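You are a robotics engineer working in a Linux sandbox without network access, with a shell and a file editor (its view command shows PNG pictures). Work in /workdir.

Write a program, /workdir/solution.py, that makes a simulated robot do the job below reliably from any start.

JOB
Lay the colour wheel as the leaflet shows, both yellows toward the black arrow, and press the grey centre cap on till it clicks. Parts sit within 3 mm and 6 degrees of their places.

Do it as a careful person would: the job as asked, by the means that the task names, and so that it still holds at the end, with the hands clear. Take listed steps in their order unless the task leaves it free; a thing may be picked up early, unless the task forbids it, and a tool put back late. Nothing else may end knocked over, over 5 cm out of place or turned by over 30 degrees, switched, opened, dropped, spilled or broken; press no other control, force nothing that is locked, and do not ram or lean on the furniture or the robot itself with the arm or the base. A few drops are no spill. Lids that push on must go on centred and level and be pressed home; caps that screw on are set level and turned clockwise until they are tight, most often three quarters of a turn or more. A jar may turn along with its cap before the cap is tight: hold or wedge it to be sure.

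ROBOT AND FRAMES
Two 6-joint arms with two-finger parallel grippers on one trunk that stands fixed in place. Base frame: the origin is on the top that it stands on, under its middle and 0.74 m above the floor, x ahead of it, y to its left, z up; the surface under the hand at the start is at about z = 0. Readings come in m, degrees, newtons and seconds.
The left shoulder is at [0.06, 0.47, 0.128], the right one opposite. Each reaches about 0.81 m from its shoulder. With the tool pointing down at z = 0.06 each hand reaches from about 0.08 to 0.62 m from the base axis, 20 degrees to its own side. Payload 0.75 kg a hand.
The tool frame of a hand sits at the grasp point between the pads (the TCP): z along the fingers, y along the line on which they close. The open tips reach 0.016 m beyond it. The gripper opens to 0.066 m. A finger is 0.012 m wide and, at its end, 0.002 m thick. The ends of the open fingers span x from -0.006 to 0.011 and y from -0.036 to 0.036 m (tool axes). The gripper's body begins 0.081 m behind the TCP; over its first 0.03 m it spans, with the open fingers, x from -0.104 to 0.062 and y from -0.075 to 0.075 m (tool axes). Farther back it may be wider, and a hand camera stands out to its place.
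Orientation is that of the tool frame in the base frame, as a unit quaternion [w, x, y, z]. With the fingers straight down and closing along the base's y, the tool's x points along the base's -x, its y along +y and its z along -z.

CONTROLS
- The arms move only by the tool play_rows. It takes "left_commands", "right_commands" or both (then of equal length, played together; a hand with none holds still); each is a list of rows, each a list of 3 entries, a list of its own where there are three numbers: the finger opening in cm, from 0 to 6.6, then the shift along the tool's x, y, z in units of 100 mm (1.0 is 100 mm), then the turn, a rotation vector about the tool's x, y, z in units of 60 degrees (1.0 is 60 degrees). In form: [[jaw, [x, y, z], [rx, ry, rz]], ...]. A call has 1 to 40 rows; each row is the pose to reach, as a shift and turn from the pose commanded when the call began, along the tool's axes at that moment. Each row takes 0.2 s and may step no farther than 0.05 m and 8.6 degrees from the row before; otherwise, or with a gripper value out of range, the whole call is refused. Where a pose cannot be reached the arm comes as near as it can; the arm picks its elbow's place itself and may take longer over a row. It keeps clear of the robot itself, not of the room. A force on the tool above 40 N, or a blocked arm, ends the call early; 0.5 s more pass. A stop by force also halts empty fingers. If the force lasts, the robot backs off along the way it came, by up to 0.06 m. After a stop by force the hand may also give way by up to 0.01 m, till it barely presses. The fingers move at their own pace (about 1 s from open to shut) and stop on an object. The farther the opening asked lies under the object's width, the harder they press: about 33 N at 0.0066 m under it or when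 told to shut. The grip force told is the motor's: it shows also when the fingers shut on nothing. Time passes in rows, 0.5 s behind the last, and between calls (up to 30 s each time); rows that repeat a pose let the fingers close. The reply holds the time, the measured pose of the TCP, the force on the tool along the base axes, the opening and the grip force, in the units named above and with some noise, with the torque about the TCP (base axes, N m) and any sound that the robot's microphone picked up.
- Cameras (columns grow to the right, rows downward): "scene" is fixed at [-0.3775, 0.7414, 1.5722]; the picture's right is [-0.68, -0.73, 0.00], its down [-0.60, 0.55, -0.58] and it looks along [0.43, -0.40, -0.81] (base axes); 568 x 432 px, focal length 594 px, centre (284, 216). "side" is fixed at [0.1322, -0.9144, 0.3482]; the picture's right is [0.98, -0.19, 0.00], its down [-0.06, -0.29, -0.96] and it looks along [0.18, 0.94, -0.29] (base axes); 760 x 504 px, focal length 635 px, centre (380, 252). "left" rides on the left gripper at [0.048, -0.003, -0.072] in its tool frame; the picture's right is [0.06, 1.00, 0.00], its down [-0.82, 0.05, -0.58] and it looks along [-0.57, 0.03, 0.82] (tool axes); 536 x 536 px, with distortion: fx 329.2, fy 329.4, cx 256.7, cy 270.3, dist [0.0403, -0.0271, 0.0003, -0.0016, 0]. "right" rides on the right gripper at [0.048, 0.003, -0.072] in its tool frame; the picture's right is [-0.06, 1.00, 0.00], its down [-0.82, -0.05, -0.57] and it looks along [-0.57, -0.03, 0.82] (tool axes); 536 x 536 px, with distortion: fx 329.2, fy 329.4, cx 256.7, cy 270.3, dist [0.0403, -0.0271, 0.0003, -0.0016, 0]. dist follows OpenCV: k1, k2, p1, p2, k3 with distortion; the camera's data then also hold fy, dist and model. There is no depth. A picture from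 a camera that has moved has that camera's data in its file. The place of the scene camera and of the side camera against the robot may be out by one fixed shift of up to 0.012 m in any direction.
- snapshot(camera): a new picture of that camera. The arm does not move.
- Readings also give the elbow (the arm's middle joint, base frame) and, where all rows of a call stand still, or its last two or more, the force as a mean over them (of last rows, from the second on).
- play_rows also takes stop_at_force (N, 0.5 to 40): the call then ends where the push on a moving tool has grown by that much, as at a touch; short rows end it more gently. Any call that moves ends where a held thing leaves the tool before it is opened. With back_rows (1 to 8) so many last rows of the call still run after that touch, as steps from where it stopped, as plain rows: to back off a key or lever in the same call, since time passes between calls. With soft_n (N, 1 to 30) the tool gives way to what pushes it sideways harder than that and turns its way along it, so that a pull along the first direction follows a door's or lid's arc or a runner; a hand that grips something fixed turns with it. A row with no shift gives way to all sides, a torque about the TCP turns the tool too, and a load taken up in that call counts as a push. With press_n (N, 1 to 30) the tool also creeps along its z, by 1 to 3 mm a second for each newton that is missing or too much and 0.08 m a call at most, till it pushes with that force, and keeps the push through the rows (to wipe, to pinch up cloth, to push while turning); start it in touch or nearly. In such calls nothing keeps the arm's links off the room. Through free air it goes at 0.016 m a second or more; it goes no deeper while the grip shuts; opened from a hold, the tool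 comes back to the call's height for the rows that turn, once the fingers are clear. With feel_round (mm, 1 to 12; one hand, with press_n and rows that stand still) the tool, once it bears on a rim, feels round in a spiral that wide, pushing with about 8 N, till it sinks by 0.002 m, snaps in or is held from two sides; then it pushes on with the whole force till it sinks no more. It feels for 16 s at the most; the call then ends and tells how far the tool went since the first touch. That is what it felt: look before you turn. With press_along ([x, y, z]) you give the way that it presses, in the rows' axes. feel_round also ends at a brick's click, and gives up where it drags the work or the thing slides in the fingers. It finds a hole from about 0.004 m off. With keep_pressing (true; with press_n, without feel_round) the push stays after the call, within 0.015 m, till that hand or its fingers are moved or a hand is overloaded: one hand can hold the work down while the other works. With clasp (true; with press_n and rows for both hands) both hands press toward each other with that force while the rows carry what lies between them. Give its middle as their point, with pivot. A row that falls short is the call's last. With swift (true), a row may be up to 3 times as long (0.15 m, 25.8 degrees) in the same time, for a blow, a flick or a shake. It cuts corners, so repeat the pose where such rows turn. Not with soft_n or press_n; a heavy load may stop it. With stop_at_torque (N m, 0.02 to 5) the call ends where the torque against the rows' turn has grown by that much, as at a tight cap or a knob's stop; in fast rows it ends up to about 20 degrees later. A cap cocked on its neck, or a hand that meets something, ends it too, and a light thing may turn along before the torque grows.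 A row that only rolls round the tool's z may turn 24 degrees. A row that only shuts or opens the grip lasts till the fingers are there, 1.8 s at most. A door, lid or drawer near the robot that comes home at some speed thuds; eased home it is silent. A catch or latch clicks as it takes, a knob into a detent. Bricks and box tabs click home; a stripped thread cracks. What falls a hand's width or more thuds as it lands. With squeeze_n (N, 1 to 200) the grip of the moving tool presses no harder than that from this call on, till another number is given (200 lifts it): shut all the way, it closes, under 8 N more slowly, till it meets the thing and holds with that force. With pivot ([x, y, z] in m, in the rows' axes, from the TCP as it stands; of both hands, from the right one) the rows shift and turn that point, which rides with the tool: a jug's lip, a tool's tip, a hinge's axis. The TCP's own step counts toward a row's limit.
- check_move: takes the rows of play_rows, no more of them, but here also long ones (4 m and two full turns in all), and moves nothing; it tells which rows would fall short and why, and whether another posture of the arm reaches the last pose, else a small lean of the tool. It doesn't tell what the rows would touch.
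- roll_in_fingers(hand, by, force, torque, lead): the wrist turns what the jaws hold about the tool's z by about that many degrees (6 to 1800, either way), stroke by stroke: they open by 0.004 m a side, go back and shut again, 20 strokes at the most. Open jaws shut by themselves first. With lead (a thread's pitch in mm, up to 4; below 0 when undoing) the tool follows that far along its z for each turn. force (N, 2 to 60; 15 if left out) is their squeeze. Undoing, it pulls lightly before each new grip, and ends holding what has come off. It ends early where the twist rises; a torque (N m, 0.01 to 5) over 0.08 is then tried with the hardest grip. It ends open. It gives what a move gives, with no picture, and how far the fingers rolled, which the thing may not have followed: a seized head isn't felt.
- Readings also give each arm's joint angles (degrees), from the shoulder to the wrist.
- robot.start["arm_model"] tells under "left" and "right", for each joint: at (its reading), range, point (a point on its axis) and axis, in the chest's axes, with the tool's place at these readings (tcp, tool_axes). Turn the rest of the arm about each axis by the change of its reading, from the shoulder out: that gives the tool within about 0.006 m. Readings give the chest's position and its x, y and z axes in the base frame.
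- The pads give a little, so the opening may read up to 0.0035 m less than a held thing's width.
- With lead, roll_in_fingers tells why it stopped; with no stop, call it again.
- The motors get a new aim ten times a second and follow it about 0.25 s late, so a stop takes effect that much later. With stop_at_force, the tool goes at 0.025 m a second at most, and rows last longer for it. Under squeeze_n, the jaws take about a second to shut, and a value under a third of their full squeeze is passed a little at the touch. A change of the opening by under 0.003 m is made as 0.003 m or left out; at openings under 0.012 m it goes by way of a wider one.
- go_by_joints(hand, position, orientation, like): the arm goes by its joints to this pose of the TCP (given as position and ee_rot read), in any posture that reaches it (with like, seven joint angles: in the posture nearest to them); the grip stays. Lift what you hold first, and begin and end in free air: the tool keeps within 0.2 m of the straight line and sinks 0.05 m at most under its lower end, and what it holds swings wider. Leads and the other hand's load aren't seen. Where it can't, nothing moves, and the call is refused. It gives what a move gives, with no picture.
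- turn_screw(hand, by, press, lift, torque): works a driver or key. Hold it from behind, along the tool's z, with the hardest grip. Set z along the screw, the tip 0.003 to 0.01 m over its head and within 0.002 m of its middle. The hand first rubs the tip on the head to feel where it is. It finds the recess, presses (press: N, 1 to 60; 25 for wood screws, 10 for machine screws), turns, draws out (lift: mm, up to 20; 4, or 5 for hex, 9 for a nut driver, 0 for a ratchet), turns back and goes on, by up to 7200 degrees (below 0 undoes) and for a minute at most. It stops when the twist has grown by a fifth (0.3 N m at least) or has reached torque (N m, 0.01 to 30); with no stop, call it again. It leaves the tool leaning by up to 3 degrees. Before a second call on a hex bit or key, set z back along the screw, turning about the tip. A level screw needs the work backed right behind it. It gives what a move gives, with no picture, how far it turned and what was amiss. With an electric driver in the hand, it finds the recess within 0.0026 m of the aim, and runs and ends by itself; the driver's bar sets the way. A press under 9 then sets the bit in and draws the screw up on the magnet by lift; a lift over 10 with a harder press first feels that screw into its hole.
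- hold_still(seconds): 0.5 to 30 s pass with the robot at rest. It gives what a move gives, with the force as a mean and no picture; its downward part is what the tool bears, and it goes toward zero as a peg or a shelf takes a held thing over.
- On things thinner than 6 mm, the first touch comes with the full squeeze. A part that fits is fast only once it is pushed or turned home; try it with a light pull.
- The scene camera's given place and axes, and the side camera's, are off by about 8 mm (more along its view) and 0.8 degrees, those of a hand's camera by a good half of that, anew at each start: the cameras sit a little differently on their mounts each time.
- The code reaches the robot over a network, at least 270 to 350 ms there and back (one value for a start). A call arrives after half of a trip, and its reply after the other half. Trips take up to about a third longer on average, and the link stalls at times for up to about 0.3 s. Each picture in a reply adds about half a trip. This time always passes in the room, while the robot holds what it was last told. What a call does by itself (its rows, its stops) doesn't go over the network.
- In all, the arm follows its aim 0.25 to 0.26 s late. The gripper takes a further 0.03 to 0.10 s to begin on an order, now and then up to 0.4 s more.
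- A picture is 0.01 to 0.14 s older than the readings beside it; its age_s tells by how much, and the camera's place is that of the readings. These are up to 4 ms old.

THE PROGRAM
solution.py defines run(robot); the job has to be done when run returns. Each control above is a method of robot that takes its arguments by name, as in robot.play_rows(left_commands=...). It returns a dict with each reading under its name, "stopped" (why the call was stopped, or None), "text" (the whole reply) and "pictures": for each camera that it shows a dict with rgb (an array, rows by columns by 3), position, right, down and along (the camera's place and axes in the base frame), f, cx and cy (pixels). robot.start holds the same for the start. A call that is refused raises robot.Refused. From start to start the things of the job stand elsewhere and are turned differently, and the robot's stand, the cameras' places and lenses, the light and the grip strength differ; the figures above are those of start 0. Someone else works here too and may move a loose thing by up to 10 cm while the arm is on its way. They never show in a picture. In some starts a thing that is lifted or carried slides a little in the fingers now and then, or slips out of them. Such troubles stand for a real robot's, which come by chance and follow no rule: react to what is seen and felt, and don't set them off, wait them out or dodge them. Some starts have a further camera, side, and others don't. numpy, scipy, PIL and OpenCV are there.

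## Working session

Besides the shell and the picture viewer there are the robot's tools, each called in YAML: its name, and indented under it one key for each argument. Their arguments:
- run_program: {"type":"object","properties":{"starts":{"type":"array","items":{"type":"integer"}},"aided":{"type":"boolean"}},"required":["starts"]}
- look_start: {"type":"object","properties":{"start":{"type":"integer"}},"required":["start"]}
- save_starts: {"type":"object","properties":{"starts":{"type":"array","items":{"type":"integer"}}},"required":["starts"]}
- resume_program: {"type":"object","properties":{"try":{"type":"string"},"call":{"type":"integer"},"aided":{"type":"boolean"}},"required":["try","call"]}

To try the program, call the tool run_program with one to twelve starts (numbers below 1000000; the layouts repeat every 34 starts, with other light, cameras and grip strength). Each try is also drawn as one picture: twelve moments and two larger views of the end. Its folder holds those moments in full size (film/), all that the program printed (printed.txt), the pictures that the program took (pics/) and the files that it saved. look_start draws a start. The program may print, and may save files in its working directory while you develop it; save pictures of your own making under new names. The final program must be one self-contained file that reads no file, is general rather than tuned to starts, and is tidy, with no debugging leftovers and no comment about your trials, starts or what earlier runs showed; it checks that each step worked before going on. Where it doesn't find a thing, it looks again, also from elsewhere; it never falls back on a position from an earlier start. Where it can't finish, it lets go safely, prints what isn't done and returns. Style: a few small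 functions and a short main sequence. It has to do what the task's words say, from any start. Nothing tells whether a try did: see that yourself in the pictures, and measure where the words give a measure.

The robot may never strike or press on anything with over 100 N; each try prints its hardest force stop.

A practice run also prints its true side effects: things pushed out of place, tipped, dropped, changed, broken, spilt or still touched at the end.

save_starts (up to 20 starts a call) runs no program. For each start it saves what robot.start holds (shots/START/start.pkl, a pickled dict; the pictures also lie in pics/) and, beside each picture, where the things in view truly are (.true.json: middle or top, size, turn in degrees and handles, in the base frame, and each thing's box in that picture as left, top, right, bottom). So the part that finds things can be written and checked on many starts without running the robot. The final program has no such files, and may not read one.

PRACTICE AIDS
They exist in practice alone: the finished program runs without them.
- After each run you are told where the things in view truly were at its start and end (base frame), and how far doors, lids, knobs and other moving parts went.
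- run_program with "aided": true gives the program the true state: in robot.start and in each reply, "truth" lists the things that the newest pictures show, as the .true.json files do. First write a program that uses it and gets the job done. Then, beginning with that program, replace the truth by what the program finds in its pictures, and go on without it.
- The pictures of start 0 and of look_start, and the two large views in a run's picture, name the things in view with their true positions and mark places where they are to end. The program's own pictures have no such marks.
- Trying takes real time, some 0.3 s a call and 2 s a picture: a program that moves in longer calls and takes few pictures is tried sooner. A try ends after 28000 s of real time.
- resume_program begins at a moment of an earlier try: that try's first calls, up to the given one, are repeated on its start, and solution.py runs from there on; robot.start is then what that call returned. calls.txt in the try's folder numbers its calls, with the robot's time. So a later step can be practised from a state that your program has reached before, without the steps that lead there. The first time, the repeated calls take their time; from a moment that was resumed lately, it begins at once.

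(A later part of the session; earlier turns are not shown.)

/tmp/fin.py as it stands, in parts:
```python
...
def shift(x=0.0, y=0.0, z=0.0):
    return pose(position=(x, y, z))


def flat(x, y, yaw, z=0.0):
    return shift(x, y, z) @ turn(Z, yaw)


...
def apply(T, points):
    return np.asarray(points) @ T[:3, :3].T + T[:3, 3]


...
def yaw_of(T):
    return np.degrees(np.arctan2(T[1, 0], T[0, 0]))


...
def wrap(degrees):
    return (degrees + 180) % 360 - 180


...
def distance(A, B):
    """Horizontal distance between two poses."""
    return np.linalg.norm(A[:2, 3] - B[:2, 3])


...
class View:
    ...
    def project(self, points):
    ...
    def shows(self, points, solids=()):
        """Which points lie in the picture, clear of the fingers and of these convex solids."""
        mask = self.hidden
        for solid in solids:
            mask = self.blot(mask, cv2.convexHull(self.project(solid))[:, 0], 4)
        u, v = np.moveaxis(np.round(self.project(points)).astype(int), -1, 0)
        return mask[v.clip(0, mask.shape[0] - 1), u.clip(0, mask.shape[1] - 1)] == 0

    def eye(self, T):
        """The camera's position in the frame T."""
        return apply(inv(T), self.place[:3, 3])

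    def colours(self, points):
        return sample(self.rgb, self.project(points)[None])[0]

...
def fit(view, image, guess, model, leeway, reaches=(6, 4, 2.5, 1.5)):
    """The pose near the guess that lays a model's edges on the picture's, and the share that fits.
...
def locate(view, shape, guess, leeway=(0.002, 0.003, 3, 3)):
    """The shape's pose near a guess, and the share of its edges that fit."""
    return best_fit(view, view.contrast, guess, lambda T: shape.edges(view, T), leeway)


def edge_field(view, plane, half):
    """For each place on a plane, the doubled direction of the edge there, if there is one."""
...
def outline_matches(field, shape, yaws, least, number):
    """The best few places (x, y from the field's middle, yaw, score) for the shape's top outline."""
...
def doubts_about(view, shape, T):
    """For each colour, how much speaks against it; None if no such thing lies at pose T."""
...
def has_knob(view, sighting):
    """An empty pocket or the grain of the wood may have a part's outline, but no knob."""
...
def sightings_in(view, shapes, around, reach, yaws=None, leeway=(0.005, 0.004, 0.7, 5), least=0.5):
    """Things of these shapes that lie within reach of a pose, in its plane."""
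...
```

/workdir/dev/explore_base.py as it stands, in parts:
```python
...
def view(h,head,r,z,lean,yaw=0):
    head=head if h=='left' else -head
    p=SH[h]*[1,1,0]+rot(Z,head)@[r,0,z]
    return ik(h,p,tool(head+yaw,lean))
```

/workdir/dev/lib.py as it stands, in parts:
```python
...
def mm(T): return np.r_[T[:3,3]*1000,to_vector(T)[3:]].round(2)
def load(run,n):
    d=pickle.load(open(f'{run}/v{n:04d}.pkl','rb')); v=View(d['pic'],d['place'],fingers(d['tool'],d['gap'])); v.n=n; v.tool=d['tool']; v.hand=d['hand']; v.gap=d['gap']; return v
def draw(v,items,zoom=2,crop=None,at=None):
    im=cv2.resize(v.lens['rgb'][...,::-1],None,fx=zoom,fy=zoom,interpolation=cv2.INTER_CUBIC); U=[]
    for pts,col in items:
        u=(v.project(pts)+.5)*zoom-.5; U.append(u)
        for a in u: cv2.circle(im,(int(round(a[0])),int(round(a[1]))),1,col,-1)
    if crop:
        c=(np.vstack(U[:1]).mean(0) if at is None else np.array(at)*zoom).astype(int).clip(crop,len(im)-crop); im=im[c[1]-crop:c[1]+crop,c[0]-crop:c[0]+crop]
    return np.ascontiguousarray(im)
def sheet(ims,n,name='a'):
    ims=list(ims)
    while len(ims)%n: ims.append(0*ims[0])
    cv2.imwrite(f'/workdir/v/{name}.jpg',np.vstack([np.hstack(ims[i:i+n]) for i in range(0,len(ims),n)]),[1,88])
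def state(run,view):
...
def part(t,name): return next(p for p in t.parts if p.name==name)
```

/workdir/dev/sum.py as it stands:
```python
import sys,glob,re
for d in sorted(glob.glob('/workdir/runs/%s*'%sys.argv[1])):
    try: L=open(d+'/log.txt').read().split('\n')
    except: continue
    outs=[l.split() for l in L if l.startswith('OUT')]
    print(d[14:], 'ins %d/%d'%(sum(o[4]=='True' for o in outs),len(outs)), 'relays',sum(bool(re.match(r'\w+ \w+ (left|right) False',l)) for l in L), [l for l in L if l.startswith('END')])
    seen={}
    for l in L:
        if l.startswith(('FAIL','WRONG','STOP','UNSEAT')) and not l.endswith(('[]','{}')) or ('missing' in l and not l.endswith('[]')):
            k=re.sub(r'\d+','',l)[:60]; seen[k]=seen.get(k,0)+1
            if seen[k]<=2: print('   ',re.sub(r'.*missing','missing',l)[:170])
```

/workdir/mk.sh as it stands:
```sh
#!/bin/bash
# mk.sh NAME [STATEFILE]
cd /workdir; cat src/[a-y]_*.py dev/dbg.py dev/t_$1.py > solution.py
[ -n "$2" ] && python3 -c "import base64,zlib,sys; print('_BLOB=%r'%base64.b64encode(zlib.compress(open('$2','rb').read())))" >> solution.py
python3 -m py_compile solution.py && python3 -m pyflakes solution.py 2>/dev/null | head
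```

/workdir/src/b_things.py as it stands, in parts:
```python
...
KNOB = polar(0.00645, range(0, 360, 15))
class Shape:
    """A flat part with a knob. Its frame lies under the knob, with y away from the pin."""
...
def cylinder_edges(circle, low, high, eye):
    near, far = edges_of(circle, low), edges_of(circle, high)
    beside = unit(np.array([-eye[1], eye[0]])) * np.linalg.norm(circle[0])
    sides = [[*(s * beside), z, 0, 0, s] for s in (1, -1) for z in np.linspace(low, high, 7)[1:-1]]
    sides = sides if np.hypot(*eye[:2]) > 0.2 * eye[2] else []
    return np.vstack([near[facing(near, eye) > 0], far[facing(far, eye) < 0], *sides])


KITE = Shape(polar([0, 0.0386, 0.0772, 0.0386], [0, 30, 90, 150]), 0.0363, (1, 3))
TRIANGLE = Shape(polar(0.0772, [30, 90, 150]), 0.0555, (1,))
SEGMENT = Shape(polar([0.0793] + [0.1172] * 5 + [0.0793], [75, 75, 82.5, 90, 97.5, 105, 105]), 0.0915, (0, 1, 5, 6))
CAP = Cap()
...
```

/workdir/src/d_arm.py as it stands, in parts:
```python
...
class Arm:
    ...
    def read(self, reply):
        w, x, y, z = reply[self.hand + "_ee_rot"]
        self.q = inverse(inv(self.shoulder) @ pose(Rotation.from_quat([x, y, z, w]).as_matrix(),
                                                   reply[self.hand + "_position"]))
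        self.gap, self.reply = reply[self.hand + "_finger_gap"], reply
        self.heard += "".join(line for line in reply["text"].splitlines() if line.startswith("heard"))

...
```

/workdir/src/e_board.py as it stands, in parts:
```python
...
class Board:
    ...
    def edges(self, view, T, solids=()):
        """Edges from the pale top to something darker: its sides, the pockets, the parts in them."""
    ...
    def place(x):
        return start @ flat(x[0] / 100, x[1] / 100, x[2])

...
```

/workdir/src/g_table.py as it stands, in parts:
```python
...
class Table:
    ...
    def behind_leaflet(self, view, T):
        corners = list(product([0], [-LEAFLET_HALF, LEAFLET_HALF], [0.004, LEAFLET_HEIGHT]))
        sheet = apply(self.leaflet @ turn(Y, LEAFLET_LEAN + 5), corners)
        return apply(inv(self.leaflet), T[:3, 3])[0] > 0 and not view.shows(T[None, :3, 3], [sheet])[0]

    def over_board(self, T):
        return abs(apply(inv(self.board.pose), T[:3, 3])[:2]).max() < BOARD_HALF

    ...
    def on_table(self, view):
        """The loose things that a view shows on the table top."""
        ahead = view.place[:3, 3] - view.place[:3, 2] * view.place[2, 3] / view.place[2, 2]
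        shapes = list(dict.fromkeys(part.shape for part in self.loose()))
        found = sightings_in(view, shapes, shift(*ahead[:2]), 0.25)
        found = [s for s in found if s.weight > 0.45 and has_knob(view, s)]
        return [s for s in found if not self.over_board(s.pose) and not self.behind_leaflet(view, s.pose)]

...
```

```bash
cd /workdir && cut -c1-200 runs/050_start755516/log.txt; cat > /tmp/y.py <<'E'
exec(open('/workdir/dev/lib.py').read())
run='/workdir/runs/050_start755516'; t=state(run,60); P=np.array([[.233,.541,.01]]); ims=[]
for n in range(27,122):
    try: v=load(run,n)
    except: continue
    if v.shows(P)[0]:
        S=sightings_in(v,[KITE],shift(.233,.541),0.04,least=0.3)
        out=[]
        for s in S: out.append((mm(s.pose).round(0).tolist(),round(s.weight,2),has_knob(v,s),round(s.doubts['yellow'],1)))
        print(n,v.hand,v.project(P)[0].round(),v.colours(P+[0.012,0,0])[0].round(),out)
        if len(ims)<8: ims.append(draw(v,[(P,(255,0,0))],3,150))
sheet(ims,4)
E
python3 /tmp/y.py
```

```text
solved [1. 1. 1. 1. 2. 1. 0. 1. 1. 1. 0. 1.]
solved [1. 1. 1. 1. 1. 1. 1. 1. 1. 1. 1. 0.]
still [-0.69  0.24  0.05 -0.03  0.06 -0.01] 0.87
board [382.46  94.28  22.    -0.    -0.   -90.58] leaflet [612.46  74.28   0.     0.     0.     0.  ] missing ['yellow kite']
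WRONG []
== state 149 yellow kite
search yellow kite left 0 67 False
search yellow kite left 20 81 False
search yellow kite right 20 95 False
search yellow kite left -25 109 False
search yellow kite right -25 123 False
search aslant False
END 801.1 313 589 358 240
38 left [408.  86.] [243. 245. 148.] []
39 left [295. 146.] [254. 253. 164.] [([228.0, 539.0, -2.0, -0.0, 0.0, -178.0], np.float64(0.75), np.False_, np.float32(0.2))]
66 left [409.  84.] [248. 250. 150.] []
67 left [296. 145.] [251. 255. 164.] [([228.0, 540.0, -2.0, -0.0, 0.0, -178.0], np.float64(0.71), np.False_, np.float32(0.2))]
80 left [410.  21.] [254. 255. 161.] [([230.0, 542.0, -4.0, 0.0, -0.0, -177.0], np.float64(0.34), np.True_, np.float32(0.2)), ([223.0, 556.0, -0.0, 0.0, -0.0, 32.0], np.float64(0.19), np.False_, np.float32(0.2))]
81 left [309. 128.] [255. 254. 164.] [([229.0, 539.0, 1.0, -0.0, 0.0, -178.0], np.float64(0.79), np.False_, np.float32(0.2))]
101 left [317.   8.] [254. 255. 151.] [([229.0, 539.0, 1.0, -0.0, 0.0, -178.0], np.float64(0.29), np.False_, np.float32(0.2))]
102 left [407.  32.] [254. 254. 168.] [([228.0, 540.0, -1.0, 0.0, -0.0, -178.0], np.float64(0.62), np.True_, np.float32(0.2))]
103 left [502.   4.] [254. 254. 144.] [([232.0, 539.0, -0.0, 0.0, 0.0, -178.0], np.float64(0.27), np.False_, np.float32(0.1)), ([224.0, 555.0, -0.0, 0.0, -0.0, 32.0], np.float64(0.26), np.False_, np.float32(0.2))]
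107 left [478.  79.] [254. 254. 111.] [([230.0, 540.0, 0.0, -0.0, 0.0, -178.0], np.float64(0.8), np.True_, np.float32(0.2))]
108 left [382. 155.] [233. 234. 137.] []
109 left [272. 160.] [249. 251. 166.] [([228.0, 540.0, -3.0, -0.0, -0.0, -178.0], np.float64(0.69), np.False_, np.float32(0.3))]
110 right [307. 497.] [253. 252. 135.] [([230.0, 543.0, 0.0, -0.0, 1.0, -178.0], np.float64(0.56), np.True_, np.float32(0.1))]
```

View /workdir/v/a.jpg

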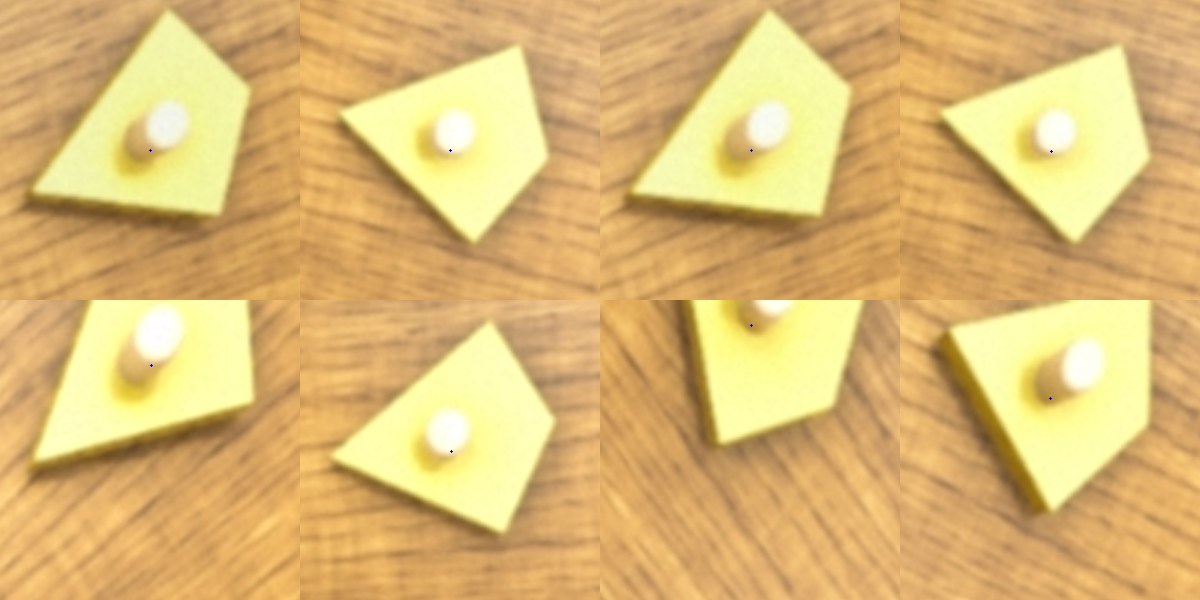

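```bash
cd /workdir && cat > /tmp/y.py <<'E'
exec(open('/workdir/dev/lib.py').read())
run='/workdir/runs/050_start755516'; t=state(run,60); P=shift(.229,.540); ims=[]
def knobshare(view,s):
    return fit(view, view.contrast, s.pose, lambda T: cylinder_edges(KNOB, Shape.thick, Shape.height - 0.0017, view.eye(T)), (0.001, 0.001, 1, 1), (3, 1.5))
for n in (38,39,66,81,102,107,108,109,110):
    v=load(run,n)
    ahead = v.place[:3, 3] - v.place[:3, 2] * v.place[2, 3] / v.place[2, 2]
    S=[s for s in sightings_in(v,[KITE,TRIANGLE,SEGMENT,CAP],shift(*ahead[:2]),0.25) if distance(s.pose,P)<.03]
    f=edge_field(v,P@shift(z=.01),.04+KITE.size); m=outline_matches(f,KITE,KITE.yaws,.2,1)
    T=flat(.229,.540,-178); T2,sh=locate(v,KITE,T)
    print(n,ahead[:2].round(2),np.round(m,3).tolist(),'fit %.2f'%sh,doubts_about(v,KITE,T2) is not None,[(type(s.shape).__name__,round(s.shape.radius,3),round(float(s.weight),2),round(float(knobshare(v,s)[1]),2),t.behind_leaflet(v,s.pose)) for s in S])
    ims.append(draw(v,[(apply(T2,KITE.edges(v,T2)[:,:3]),(255,0,0))],4,150))
sheet(ims[:8],4)
E
python3 /tmp/y.py
```

```text
38 [0.35 0.35] [[0.0, 0.0, 180.0, 0.872]] fit 0.49 True []
39 [0.37 0.54] [[0.0, -0.002, 180.0, 0.848]] fit 0.92 True [('Shape', 0.036, 0.73, 0.51, np.False_)]
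66 [0.35 0.35] [[0.0, 0.0, 180.0, 0.872]] fit 0.52 True [('Shape', 0.036, 0.43, 0.52, np.False_)]
81 [0.37 0.48] [[0.0, 0.0, 180.0, 0.857]] fit 0.90 True [('Shape', 0.036, 0.77, 0.47, np.False_)]
102 [0.49 0.5 ] [[0.0, 0.0, 180.0, 0.717]] fit 0.87 True []
107 [0.28 0.25] [[0.002, 0.0, 180.0, 0.853]] fit 0.95 True []
108 [0.36 0.42] [[0.0, 0.0, 180.0, 0.867]] fit 0.63 True [('Shape', 0.036, 0.45, 0.58, np.False_)]
109 [0.33 0.6 ] [[0.0, -0.002, 180.0, 0.844]] fit 0.89 True [('Shape', 0.036, 0.68, 0.04, np.False_)]
110 [0.27 0.07] [[0.002, 0.004, 180.0, 0.595]] fit 0.94 True []
```

View /workdir/v/a.jpg

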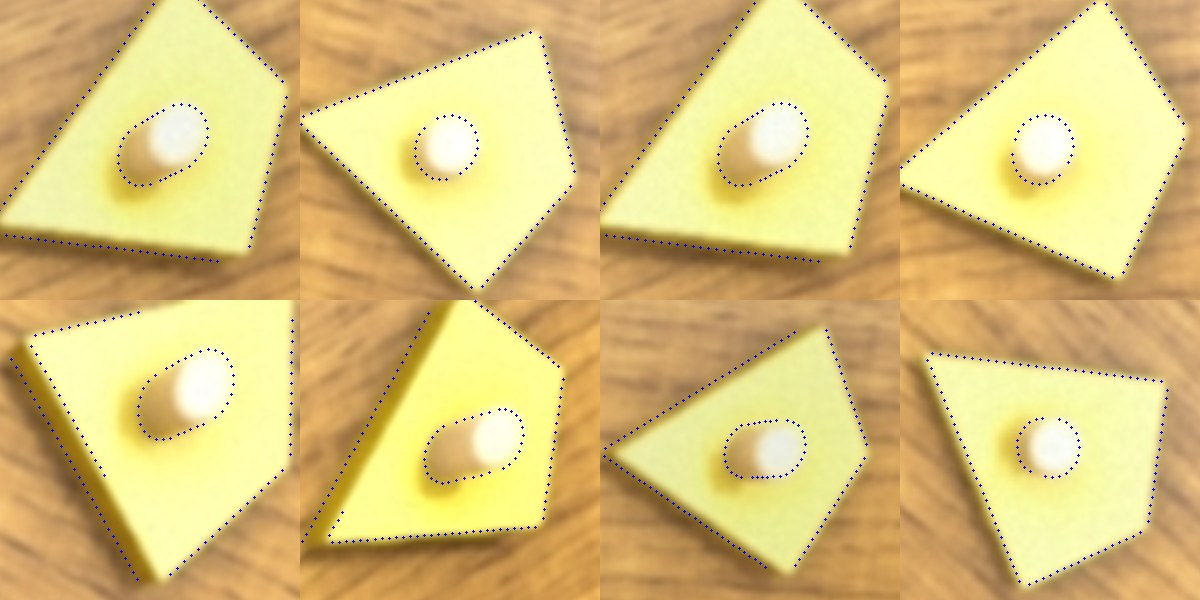

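```bash
cd /workdir && cat > /tmp/st.py <<'E'
exec(open('/workdir/dev/lib.py').read())
import os
cv2.setNumThreads(1)
def knobshare(view,s):
    return fit(view, view.contrast, s.pose, lambda T: cylinder_edges(KNOB, Shape.thick, Shape.height - 0.0017, view.eye(T)), (0.001, 0.001, 1, 1), (3, 1.5))[1]
runs=[r for r in sorted(glob.glob('/workdir/runs/0[345]*')) if os.path.exists(r+'/v0053.pkl') and r.split('/')[-1][:3] in ('036','037','038','040','044','047','048','050')]
rows=[]
for run in runs[int(sys.argv[1])::2]:
    f=sorted(glob.glob(run+'/state*.pkl'))
    if not f: continue
    nv=pickle.load(open(f[0],'rb'))['nv']; t=state(run,nv)
    if '050' in run: part(t,'yellow kite').pose=flat(.229,.540,-178)
    for n in range(nv-28,nv):
        v=load(run,n)
        ahead = v.place[:3, 3] - v.place[:3, 2] * v.place[2, 3] / v.place[2, 2]
        for s in sightings_in(v,[KITE,TRIANGLE,SEGMENT],shift(*ahead[:2]),0.25):
            if t.over_board(s.pose) or t.behind_leaflet(v,s.pose): continue
            near=[p for p in t.parts if p.pose is not None and distance(p.pose,s.pose)<.03]
            ok=[p for p in near if p.shape is s.shape and distance(p.pose,s.pose)<.008 and abs(wrap(yaw_of(p.pose)-yaw_of(s.pose)))<10]
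            rows.append(dict(run=run[14:],n=n,kind='true' if ok else 'near' if near else 'false',name=ok[0].name if ok else '',w=float(s.weight),k=float(knobshare(v,s)),pose=s.pose,r=s.shape.radius,d=min(s.doubts.values()),c=min(s.doubts,key=s.doubts.get)))
    pickle.dump(rows,open('/tmp/st%s.pkl'%sys.argv[1],'wb'))
print(len(runs),len(rows))
E
(timeout 560 python3 /tmp/st.py 0 & timeout 560 python3 /tmp/st.py 1; wait); cat > /tmp/st2.py <<'E'
import pickle,numpy as np,collections
R=pickle.load(open('/tmp/st0.pkl','rb'))+pickle.load(open('/tmp/st1.pkl','rb'))
print(len({r['run'] for r in R}),'runs')
for kind in ('true','near','false'):
    w=np.array([r['w'] for r in R if r['kind']==kind]); k=np.array([r['k'] for r in R if r['kind']==kind])
    print(kind,len(w),'w hist',np.histogram(w,[0,.3,.35,.4,.45,.5,.55,.6,.65,.7,1])[0],'knob ok',np.histogram(w[k>.6],[0,.3,.35,.4,.45,.5,.55,.6,.65,.7,1])[0])
for r in sorted([r for r in R if r['kind']=='false'],key=lambda r:-r['w'])[:12]: print(r['run'],r['n'],round(r['w'],2),round(r['k'],2),r['r'],r['c'],round(float(r['d']),1),r['pose'][:2,3].round(2))
G=collections.defaultdict(list)
for r in R:
    if r['kind']=='true': G[r['run'],r['name']].append(r)
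for name,rule in (('now',lambda r:r['w']>.45 and r['k']>.6),('new',lambda r:r['w']>.55 or r['w']>.4 and r['k']>.6)):
    print(name,sorted(collections.Counter(min(5,sum(map(rule,g))) for g in G.values()).items()))
print(sorted((round(max(r['w'] for r in g),2),k) for k,g in G.items())[:8])
E
python3 /tmp/st2.py
```

```text
14 runs
true 1019 w hist [  2   4  13  22  33  78 110 116 129 512] knob ok [  2   4  10  21  31  74 105 115 127 508]
near 85 w hist [32 37  2  3  0  5  1  2  2  1] knob ok [3 3 0 3 0 5 1 2 2 1]
false 167 w hist [84 69  9  5  0  0  0  0  0  0] knob ok [0 2 0 0 0 0 0 0 0 0]
037_start69 49 0.45 0.03 0.0555 amber 0.7 [-0.06  0.08]
037_start92 49 0.45 0.31 0.0555 orange 0.7 [-0.06  0.07]
036_start63 49 0.43 0.18 0.0555 amber 0.4 [-0.06  0.08]
037_start65 33 0.43 0.15 0.0555 scarlet 0.1 [0.63 0.13]
036_start66 31 0.4 0.2 0.0555 yellow 0.5 [0.62 0.24]
037_start70 35 0.39 0.24 0.0555 orange 0.1 [0.61 0.27]
037_start70 36 0.38 0.42 0.0555 orange 0.7 [ 0.61 -0.05]
037_start70 32 0.38 0.15 0.0555 orange 0.2 [0.61 0.27]
037_start70 43 0.37 0.53 0.0555 amber 0.5 [ 0.79 -0.49]
036_start66 33 0.37 0.17 0.0555 amber 0.6 [0.62 0.17]
036_start66 33 0.37 0.2 0.0555 amber 0.5 [0.62 0.03]
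037_start70 36 0.36 0.14 0.0555 amber 0.6 [ 0.61 -0.03]
now [(0, 4), (1, 36), (2, 49), (3, 23), (4, 36), (5, 97)]
new [(0, 2), (1, 33), (2, 52), (3, 22), (4, 36), (5, 100)]
[(0.36, ('036_start66', 'amber segment')), (0.37, ('037_start92', 'scarlet segment')), (0.4, ('036_start58', 'scarlet segment')), (0.43, ('036_start63', 'blue segment')), (0.51, ('036_start61', 'violet segment')), (0.54, ('036_start63', 'amber segment')), (0.56, ('036_start62', 'blue segment')), (0.56, ('036_start62', 'violet segment'))]
```

```bash
cd /workdir && sed -i 's/found = \[s for s in found if s.weight > 0.45 and has_knob(view, s)\]/found = [s for s in found if s.weight > 0.55 or s.weight > 0.4 and has_knob(view, s)]/' src/g_table.py && grep -n "has_knob" src/* && ./mk.sh full && df -h /workdir | tail -1
```

```text
src/f_finding.py:88:def has_knob(view, sighting):
src/g_table.py:70:        found = [s for s in found if s.weight > 0.55 or s.weight > 0.4 and has_knob(view, s)]
src/g_table.py:78:        return [s for s in found if has_knob(view, s)]
/dev/vda        252G   23G   59G  29% /
```

run_program:
  starts: [755516,228486,202726,769792,219674,427308,333223,24361]

```text
start 755516: the program ran to its end; ended at 1782 s after 800 calls; force stops 0; side effects: none; picture: runs/051_start755516/film.png
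truly, at the start (base frame, m): colour wheel board middle [0.39, 0.1, 0.019], turned -90.0 degrees; yellow kite middle [0.233, 0.541, 0.014], turned -177.0 degrees; red kite middle [0.525, 0.475, 0.014], turned -124.0 degrees; blue kite middle [0.324, 0.424, 0.014], turned -122.0 degrees; orange triangle middle [0.532, -0.114, 0.014], turned 72.0 degrees; violet triangle middle [0.393, -0.148, 0.014], turned -119.0 degrees; green triangle middle [0.163, -0.173, 0.014], turned 89.0 degrees; yellow segment middle [0.279, -0.134, 0.014], turned -106.0 degrees; amber segment middle [0.22, 0.446, 0.014], turned 6.0 degrees; orange segment middle [0.105, -0.254, 0.014], turned -93.0 degrees; scarlet segment middle [0.371, 0.532, 0.014], turned -142.0 degrees; red segment middle [0.171, 0.105, 0.014], turned 1.0 degrees; magenta segment middle [0.167, 0.03, 0.014], turned -3.0 degrees; violet segment middle [0.079, 0.243, 0.014], turned 53.0 degrees; indigo segment middle [0.301, -0.307, 0.014], turned 128.0 degrees; blue segment middle [0.175, 0.241, 0.014], turned -85.0 degrees
truly, at the end (base frame, m): colour wheel board middle [0.388, 0.101, 0.019], turned -90.0 degrees; yellow kite middle [0.426, 0.101, 0.03], turned -89.0 degrees; red kite middle [0.37, 0.068, 0.03], turned 150.0 degrees; blue kite middle [0.369, 0.133, 0.03], turned 30.0 degrees; orange triangle middle [0.416, 0.051, 0.03], turned -150.0 degrees; violet triangle middle [0.33, 0.1, 0.03], turned 90.0 degrees; green triangle middle [0.418, 0.151, 0.03], turned -30.0 degrees; yellow segment middle [0.485, 0.101, 0.03], turned -90.0 degrees; amber segment middle [0.472, 0.052, 0.03], turned -120.0 degrees; orange segment middle [0.437, 0.018, 0.03], turned -151.0 degrees; scarlet segment middle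 [0.389, 0.004, 0.03], turned -180.0 degrees; red segment middle [0.34, 0.017, 0.03], turned 151.0 degrees; magenta segment middle [0.305, 0.052, 0.03], turned 120.0 degrees; violet segment middle [0.292, 0.1, 0.03], turned 89.0 degrees; indigo segment middle [0.305, 0.149, 0.03], turned 61.0 degrees; blue segment middle [0.34, 0.184, 0.03], turned 29.0 degrees

start 228486: the program ran to its end; ended at 1656 s after 741 calls; force stops 0; side effects: none; picture: runs/051_start228486/film.png
truly, at the start (base frame, m): colour wheel board middle [0.34, 0.05, 0.019], turned -90.0 degrees; yellow kite middle [0.424, 0.282, 0.014], turned -93.0 degrees; red kite middle [0.324, 0.496, 0.014], turned 47.0 degrees; blue kite middle [0.518, 0.415, 0.014], turned -157.0 degrees; orange triangle middle [0.45, -0.178, 0.014], turned 95.0 degrees; violet triangle middle [0.252, -0.171, 0.014], turned 17.0 degrees; green triangle middle [0.514, -0.129, 0.014], turned 87.0 degrees; yellow segment middle [0.126, 0.084, 0.014], turned 107.0 degrees; amber segment middle [0.174, 0.348, 0.014], turned -35.0 degrees; orange segment middle [0.17, -0.253, 0.014], turned 170.0 degrees; scarlet segment middle [0.207, 0.253, 0.014], turned 8.0 degrees; red segment middle [0.508, 0.227, 0.014], turned -175.0 degrees; magenta segment middle [0.047, -0.096, 0.014], turned 34.0 degrees; violet segment middle [0.298, 0.243, 0.014], turned -126.0 degrees; indigo segment middle [0.417, -0.294, 0.014], turned -17.0 degrees; blue segment middle [0.514, 0.329, 0.014], turned 18.0 degrees
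truly, at the end (base frame, m): colour wheel board middle [0.339, 0.047, 0.019], turned -90.0 degrees; yellow kite middle [0.376, 0.048, 0.03], turned -90.0 degrees; red kite middle [0.321, 0.015, 0.03], turned 150.0 degrees; blue kite middle [0.32, 0.08, 0.03], turned 30.0 degrees; orange triangle middle [0.368, -0.002, 0.03], turned -150.0 degrees; violet triangle middle [0.281, 0.047, 0.03], turned 90.0 degrees; green triangle middle [0.369, 0.097, 0.03], turned -30.0 degrees; yellow segment middle [0.436, 0.047, 0.03], turned -90.0 degrees; amber segment middle [0.423, -0.001, 0.03], turned -120.0 degrees; orange segment middle [0.387, -0.037, 0.03], turned -149.0 degrees; scarlet segment middle [0.339, -0.05, 0.03], turned -180.0 degrees; red segment middle [0.291, -0.036, 0.03], turned 150.0 degrees; magenta segment middle [0.255, -0.001, 0.03], turned 119.0 degrees; violet segment middle [0.243, 0.047, 0.03], turned 90.0 degrees; indigo segment middle [0.255, 0.096, 0.03], turned 59.0 degrees; blue segment middle [0.291, 0.131, 0.03], turned 30.0 degrees

start 202726: the program ran to its end; ended at 1762 s after 799 calls; force stops 0; side effects: none; picture: runs/051_start202726/film.png
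truly, at the start (base frame, m): colour wheel board middle [0.39, 0.05, 0.019], turned -90.0 degrees; yellow kite middle [0.13, 0.226, 0.014], turned -84.0 degrees; red kite middle [0.543, 0.432, 0.014], turned 133.0 degrees; blue kite middle [0.512, 0.274, 0.014], turned -151.0 degrees; orange triangle middle [0.462, -0.203, 0.014], turned 88.0 degrees; violet triangle middle [0.318, -0.182, 0.014], turned -122.0 degrees; green triangle middle [0.527, -0.337, 0.014], turned -14.0 degrees; yellow segment middle [0.524, -0.248, 0.014], turned -69.0 degrees; amber segment middle [0.178, 0.087, 0.014], turned -93.0 degrees; orange segment middle [0.081, -0.33, 0.014], turned -22.0 degrees; scarlet segment middle [0.287, 0.421, 0.014], turned -110.0 degrees; red segment middle [0.167, 0.34, 0.014], turned 48.0 degrees; magenta segment middle [0.201, -0.186, 0.014], turned 101.0 degrees; violet segment middle [0.457, 0.455, 0.014], turned -75.0 degrees; indigo segment middle [0.281, -0.298, 0.014], turned 155.0 degrees; blue segment middle [0.256, 0.303, 0.014], turned -107.0 degrees
truly, at the end (base frame, m): colour wheel board middle [0.389, 0.049, 0.019], turned -90.0 degrees; yellow kite middle [0.427, 0.049, 0.03], turned -90.0 degrees; red kite middle [0.37, 0.017, 0.03], turned 149.0 degrees; blue kite middle [0.37, 0.081, 0.03], turned 30.0 degrees; orange triangle middle [0.418, -0.001, 0.03], turned -150.0 degrees; violet triangle middle [0.332, 0.05, 0.03], turned 90.0 degrees; green triangle middle [0.418, 0.099, 0.03], turned -30.0 degrees; yellow segment middle [0.486, 0.049, 0.03], turned -90.0 degrees; amber segment middle [0.472, 0.0, 0.03], turned -120.0 degrees; orange segment middle [0.437, -0.035, 0.03], turned -149.0 degrees; scarlet segment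 middle [0.389, -0.047, 0.03], turned 179.0 degrees; red segment middle [0.34, -0.035, 0.03], turned 150.0 degrees; magenta segment middle [0.305, 0.001, 0.03], turned 119.0 degrees; violet segment middle [0.293, 0.049, 0.03], turned 89.0 degrees; indigo segment middle [0.306, 0.098, 0.03], turned 59.0 degrees; blue segment middle [0.341, 0.132, 0.03], turned 29.0 degrees

start 769792: the program ran to its end; ended at 1755 s after 785 calls; force stops 0; side effects: none; picture: runs/051_start769792/film.png
truly, at the start (base frame, m): colour wheel board middle [0.395, 0.041, 0.019], turned -90.0 degrees; yellow kite middle [0.362, 0.356, 0.014], turned -96.0 degrees; red kite middle [0.431, 0.485, 0.014], turned -26.0 degrees; blue kite middle [0.401, 0.267, 0.014], turned 107.0 degrees; orange triangle middle [0.577, -0.141, 0.014], turned 86.0 degrees; violet triangle middle [0.381, -0.199, 0.014], turned -115.0 degrees; green triangle middle [0.459, -0.33, 0.014], turned 4.0 degrees; yellow segment middle [0.576, -0.249, 0.014], turned 148.0 degrees; amber segment middle [0.109, 0.33, 0.014], turned 162.0 degrees; orange segment middle [0.26, -0.223, 0.014], turned 13.0 degrees; scarlet segment middle [0.192, 0.431, 0.014], turned 141.0 degrees; red segment middle [0.277, 0.37, 0.014], turned -58.0 degrees; magenta segment middle [0.244, -0.291, 0.014], turned 175.0 degrees; violet segment middle [0.501, 0.262, 0.014], turned 38.0 degrees; indigo segment middle [0.128, -0.228, 0.014], turned -65.0 degrees; blue segment middle [0.504, 0.367, 0.014], turned 93.0 degrees
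truly, at the end (base frame, m): colour wheel board middle [0.394, 0.041, 0.019], turned -90.0 degrees; yellow kite middle [0.433, 0.041, 0.03], turned -90.0 degrees; red kite middle [0.375, 0.009, 0.03], turned 150.0 degrees; blue kite middle [0.375, 0.073, 0.03], turned 30.0 degrees; orange triangle middle [0.423, -0.01, 0.03], turned -150.0 degrees; violet triangle middle [0.337, 0.042, 0.03], turned 90.0 degrees; green triangle middle [0.423, 0.091, 0.03], turned -30.0 degrees; yellow segment middle [0.491, 0.041, 0.03], turned -90.0 degrees; amber segment middle [0.478, -0.008, 0.03], turned -120.0 degrees; orange segment middle [0.443, -0.043, 0.03], turned -150.0 degrees; scarlet segment middle [0.394, -0.055, 0.03], turned -180.0 degrees; red segment middle [0.347, -0.043, 0.03], turned 150.0 degrees; magenta segment middle [0.311, -0.008, 0.03], turned 119.0 degrees; violet segment middle [0.298, 0.04, 0.03], turned 90.0 degrees; indigo segment middle [0.31, 0.089, 0.03], turned 59.0 degrees; blue segment middle [0.346, 0.124, 0.03], turned 30.0 degrees
The blue kite needs another try: the fingers missed it

start 219674: the program ran to its end; ended at 1909 s after 832 calls; force stops 0; side effects: none; picture: runs/051_start219674/film.png
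truly, at the start (base frame, m): colour wheel board middle [0.426, -0.024, 0.019], turned -78.0 degrees; yellow kite middle [0.663, 0.29, 0.014], turned -41.0 degrees; red kite middle [0.288, 0.479, 0.014], turned -3.0 degrees; blue kite middle [0.485, 0.243, 0.014], turned 18.0 degrees; orange triangle middle [0.533, -0.369, 0.014], turned -9.0 degrees; violet triangle middle [0.241, -0.317, 0.014], turned -91.0 degrees; green triangle middle [0.421, -0.417, 0.014], turned -95.0 degrees; yellow segment middle [0.409, -0.311, 0.014], turned -101.0 degrees; amber segment middle [0.463, 0.464, 0.014], turned 27.0 degrees; orange segment middle [0.098, -0.226, 0.014], turned 116.0 degrees; scarlet segment middle [0.36, 0.272, 0.014], turned -100.0 degrees; red segment middle [0.264, 0.174, 0.014], turned 11.0 degrees; magenta segment middle [0.167, -0.119, 0.014], turned 13.0 degrees; violet segment middle [0.06, 0.171, 0.014], turned 173.0 degrees; indigo segment middle [0.332, -0.454, 0.014], turned 148.0 degrees; blue segment middle [0.21, 0.39, 0.014], turned -62.0 degrees
truly, at the end (base frame, m): colour wheel board middle [0.423, -0.022, 0.019], turned -77.0 degrees; yellow kite middle [0.46, -0.014, 0.03], turned -77.0 degrees; red kite middle [0.412, -0.058, 0.03], turned 163.0 degrees; blue kite middle [0.398, 0.005, 0.03], turned 43.0 degrees; orange triangle middle [0.463, -0.064, 0.03], turned -137.0 degrees; violet triangle middle [0.367, -0.034, 0.03], turned 103.0 degrees; green triangle middle [0.44, 0.033, 0.03], turned -17.0 degrees; yellow segment middle [0.518, -0.002, 0.03], turned -78.0 degrees; amber segment middle [0.516, -0.051, 0.03], turned -108.0 degrees; orange segment middle [0.489, -0.093, 0.03], turned -137.0 degrees; scarlet segment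 middle [0.444, -0.116, 0.03], turned -168.0 degrees; red segment middle [0.394, -0.114, 0.03], turned 163.0 degrees; magenta segment middle [0.352, -0.088, 0.03], turned 133.0 degrees; violet segment middle [0.329, -0.044, 0.03], turned 103.0 degrees; indigo segment middle [0.331, 0.007, 0.03], turned 73.0 degrees; blue segment middle [0.358, 0.049, 0.03], turned 43.0 degrees
The blue kite needs another try: it is not where it was

start 427308: the program ran to its end; ended at 1834 s after 818 calls; force stops 0; side effects: none; picture: runs/051_start427308/film.png
truly, at the start (base frame, m): colour wheel board middle [0.391, -0.003, 0.019], turned -90.0 degrees; yellow kite middle [0.277, 0.352, 0.014], turned 174.0 degrees; red kite middle [0.619, 0.341, 0.014], turned -36.0 degrees; blue kite middle [0.485, 0.277, 0.014], turned -56.0 degrees; orange triangle middle [0.5, -0.242, 0.014], turned -120.0 degrees; violet triangle middle [0.39, -0.219, 0.014], turned -97.0 degrees; green triangle middle [0.378, -0.37, 0.014], turned -83.0 degrees; yellow segment middle [0.167, 0.042, 0.014], turned -63.0 degrees; amber segment middle [0.322, 0.494, 0.014], turned -140.0 degrees; orange segment middle [0.276, -0.29, 0.014], turned 165.0 degrees; scarlet segment middle [0.39, 0.349, 0.014], turned -133.0 degrees; red segment middle [0.378, 0.252, 0.014], turned -29.0 degrees; magenta segment middle [0.102, -0.213, 0.014], turned 52.0 degrees; violet segment middle [0.177, 0.326, 0.014], turned -27.0 degrees; indigo segment middle [0.515, -0.401, 0.014], turned -52.0 degrees; blue segment middle [0.552, 0.449, 0.014], turned 53.0 degrees
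truly, at the end (base frame, m): colour wheel board middle [0.39, -0.005, 0.019], turned -91.0 degrees; yellow kite middle [0.428, -0.005, 0.03], turned -91.0 degrees; red kite middle [0.37, -0.038, 0.03], turned 149.0 degrees; blue kite middle [0.371, 0.027, 0.03], turned 29.0 degrees; orange triangle middle [0.419, -0.054, 0.03], turned -151.0 degrees; violet triangle middle [0.333, -0.003, 0.03], turned 89.0 degrees; green triangle middle [0.419, 0.044, 0.03], turned -31.0 degrees; yellow segment middle [0.487, -0.006, 0.03], turned -91.0 degrees; amber segment middle [0.473, -0.054, 0.03], turned -121.0 degrees; orange segment middle [0.437, -0.089, 0.03], turned -152.0 degrees; scarlet segment middle [0.389, -0.101, 0.03], turned 179.0 degrees; red segment middle [0.34, -0.087, 0.03], turned 149.0 degrees; magenta segment middle [0.306, -0.051, 0.03], turned 119.0 degrees; violet segment middle [0.294, -0.004, 0.03], turned 89.0 degrees; indigo segment middle [0.307, 0.046, 0.03], turned 59.0 degrees; blue segment middle [0.343, 0.079, 0.03], turned 28.0 degrees
The yellow kite needs another try: it is not where it was

start 333223: the program ran to its end; ended at 1754 s after 787 calls; force stops 0; side effects: none; picture: runs/051_start333223/film.png
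truly, at the start (base frame, m): colour wheel board middle [0.39, 0.1, 0.019], turned -90.0 degrees; yellow kite middle [0.404, 0.409, 0.014], turned -149.0 degrees; red kite middle [0.141, 0.349, 0.014], turned 146.0 degrees; blue kite middle [0.406, 0.302, 0.014], turned 94.0 degrees; orange triangle middle [0.36, -0.075, 0.014], turned 6.0 degrees; violet triangle middle [0.49, -0.138, 0.014], turned -85.0 degrees; green triangle middle [0.385, -0.36, 0.014], turned -98.0 degrees; yellow segment middle [0.094, -0.288, 0.014], turned -127.0 degrees; amber segment middle [0.304, 0.468, 0.014], turned -27.0 degrees; orange segment middle [0.103, -0.003, 0.014], turned -7.0 degrees; scarlet segment middle [0.595, 0.405, 0.014], turned 90.0 degrees; red segment middle [0.485, 0.57, 0.014], turned -68.0 degrees; magenta segment middle [0.539, -0.315, 0.014], turned 1.0 degrees; violet segment middle [0.306, 0.346, 0.014], turned -78.0 degrees; indigo segment middle [0.307, -0.298, 0.014], turned -43.0 degrees; blue segment middle [0.28, 0.586, 0.014], turned -12.0 degrees
truly, at the end (base frame, m): colour wheel board middle [0.39, 0.101, 0.019], turned -90.0 degrees; yellow kite middle [0.426, 0.101, 0.03], turned -90.0 degrees; red kite middle [0.371, 0.068, 0.03], turned 150.0 degrees; blue kite middle [0.37, 0.133, 0.03], turned 30.0 degrees; orange triangle middle [0.418, 0.05, 0.03], turned -150.0 degrees; violet triangle middle [0.332, 0.099, 0.03], turned 90.0 degrees; green triangle middle [0.419, 0.151, 0.03], turned -30.0 degrees; yellow segment middle [0.486, 0.101, 0.03], turned -91.0 degrees; amber segment middle [0.473, 0.052, 0.03], turned -121.0 degrees; orange segment middle [0.437, 0.017, 0.03], turned -151.0 degrees; scarlet segment middle [0.389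, 0.004, 0.03], turned 180.0 degrees; red segment middle [0.341, 0.017, 0.03], turned 150.0 degrees; magenta segment middle [0.305, 0.053, 0.03], turned 120.0 degrees; violet segment middle [0.293, 0.101, 0.03], turned 90.0 degrees; indigo segment middle [0.307, 0.149, 0.03], turned 60.0 degrees; blue segment middle [0.341, 0.184, 0.03], turned 30.0 degrees

start 24361: the program ran to its end; ended at 1742 s after 763 calls; force stops 0; side effects: none; picture: runs/051_start24361/film.png
truly, at the start (base frame, m): colour wheel board middle [0.28, 0.003, 0.019], turned 86.0 degrees; yellow kite middle [0.39, 0.361, 0.014], turned -14.0 degrees; red kite middle [0.248, 0.486, 0.014], turned 67.0 degrees; blue kite middle [0.612, 0.259, 0.014], turned 61.0 degrees; orange triangle middle [0.486, -0.144, 0.014], turned -60.0 degrees; violet triangle middle [0.538, -0.351, 0.014], turned -95.0 degrees; green triangle middle [0.369, -0.32, 0.014], turned -81.0 degrees; yellow segment middle [0.373, -0.198, 0.014], turned 74.0 degrees; amber segment middle [0.227, 0.218, 0.014], turned -52.0 degrees; orange segment middle [0.106, -0.32, 0.014], turned 76.0 degrees; scarlet segment middle [0.267, 0.357, 0.014], turned 48.0 degrees; red segment middle [0.369, 0.444, 0.014], turned -161.0 degrees; magenta segment middle [0.273, -0.254, 0.014], turned 37.0 degrees; violet segment middle [0.373, 0.209, 0.014], turned -156.0 degrees; indigo segment middle [0.236, -0.338, 0.014], turned -142.0 degrees; blue segment middle [0.507, 0.029, 0.014], turned -158.0 degrees
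truly, at the end (base frame, m): colour wheel board middle [0.278, 0.008, 0.019], turned 86.0 degrees; yellow kite middle [0.241, 0.01, 0.03], turned 87.0 degrees; red kite middle [0.298, 0.039, 0.03], turned -34.0 degrees; blue kite middle [0.295, -0.027, 0.03], turned -154.0 degrees; orange triangle middle [0.252, 0.059, 0.03], turned 26.0 degrees; violet triangle middle [0.336, 0.004, 0.03], turned -94.0 degrees; green triangle middle [0.246, -0.04, 0.03], turned 146.0 degrees; yellow segment middle [0.181, 0.014, 0.03], turned 87.0 degrees; amber segment middle [0.198, 0.061, 0.03], turned 57.0 degrees; orange segment middle [0.235, 0.094, 0.03], turned 26.0 degrees; scarlet segment middle [0.284, 0.104, 0.03], turned -4.0 degrees; red segment middle [0.331, 0.088, 0.03], turned -34.0 degrees; magenta segment middle [0.365, 0.05, 0.03], turned -64.0 degrees; violet segment middle [0.375, 0.001, 0.03], turned -94.0 degrees; indigo segment middle [0.358, -0.046, 0.03], turned -124.0 degrees; blue segment middle [0.321, -0.078, 0.03], turned -154.0 degrees
The orange triangle needs another try: the fingers missed it
```

```bash
cd /workdir && python3 dev/sum.py 051 && for d in runs/051*; do echo ${d:9} snap $(grep -c snap $d/log.txt) results $(grep -c RESULT $d/log.txt) minres $(grep RESULT $d/log.txt | awk '{print $(NF-1)}' | sort -n | head -2) minheld $(grep "   held" $d/log.txt | awk '{print $NF}' | sort -n | head -2) minboard $(grep "   board" $d/log.txt | awk '{print $NF}' | sort -n | head -2); done; for d in runs/051*; do grep -q FAIL $d/log.txt && (grep -B4 "^FAIL" $d/log.txt | grep "seen\|left\|right" | cut -c1-110;  grep "^search" $d/log.txt | cut -c1-110); done
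```

```text
051_start202726 ins 18/20 relays 6 ['END 1761.4 800 986 151 242']
051_start219674 ins 18/21 relays 6 ['END 1908.4 833 1036 169 241']
    FAIL blue kite Setback('it is not where it was') 71 ['', '']
051_start228486 ins 18/21 relays 3 ['END 1655.3 742 956 147 241']
051_start24361 ins 18/20 relays 2 ['END 1741.5 764 987 166 241']
    FAIL orange triangle Setback('the fingers missed it') 77 ['', '']
051_start333223 ins 18/21 relays 6 ['END 1753.5 788 986 155 241']
051_start427308 ins 18/20 relays 5 ['END 1833.4 819 1005 161 241']
    FAIL yellow kite Setback('it is not where it was') 55 ['', '']
051_start755516 ins 19/20 relays 6 ['END 1782.1 801 1006 162 241']
051_start769792 ins 18/19 relays 4 ['END 1754.3 786 995 171 241']
    FAIL blue kite Setback('the fingers missed it') 67 ['', '']
start202726 snap 1 results 18 minres 0.80 0.81 minheld 0.75 0.75 minboard 0.62 0.65
start219674 snap 1 results 18 minres 0.83 0.84 minheld 0.63 0.75 minboard 0.56 0.62
start228486 snap 1 results 18 minres 0.80 0.80 minheld 0.47 0.68 minboard 0.57 0.58
start24361 snap 1 results 20 minres 0.77 0.83 minheld 0.73 0.74 minboard 0.50 0.56
start333223 snap 1 results 20 minres 0.69 0.80 minheld 0.71 0.74 minboard 0.49 0.52
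start427308 snap 1 results 18 minres 0.80 0.82 minheld 0.80 0.80 minboard 0.58 0.60
start755516 snap 1 results 21 minres 0.80 0.80 minheld 0.66 0.71 minboard 0.57 0.59
start769792 snap 1 results 18 minres 0.81 0.82 minheld 0.57 0.73 minboard 0.64 0.65
blue kite left True [ 138.73 -106.45    9.7 ] [-54.  55.  46.  -0.  71. 157.]
search blue kite left 0 80 [547.73 275.09   1.3    0.04  -0.33  19.44]
orange triangle right True [-177.    -23.3   -12.38] [  71.   53.   51.   -7.   72. -154.]
  seen 76 [ 0.16 -2.49  6.27 -0.15  0.18 -0.13] abs [ 485.17 -143.12    2.71]
search orange triangle right 0 86 [510.88 -68.32  -0.24   0.21  -0.06 -59.7 ]
yellow kite left True [-174.71  -23.    -24.55] [ -50.   56.   46.   -7.   64. -151.]
search yellow kite left 0 64 [257.63 400.73   2.83   0.03  -0.18 171.77]
blue kite left True [  0. 180.   0.] [-51.  46.  62.  -1.  71. -78.]
  seen 66 [-0.44 -0.18 -0.97  0.   -0.15  0.01] abs [398.49 268.6    0.93]
search blue kite left 0 76 [319.3  301.96   2.46   0.15   0.07  97.35]
```

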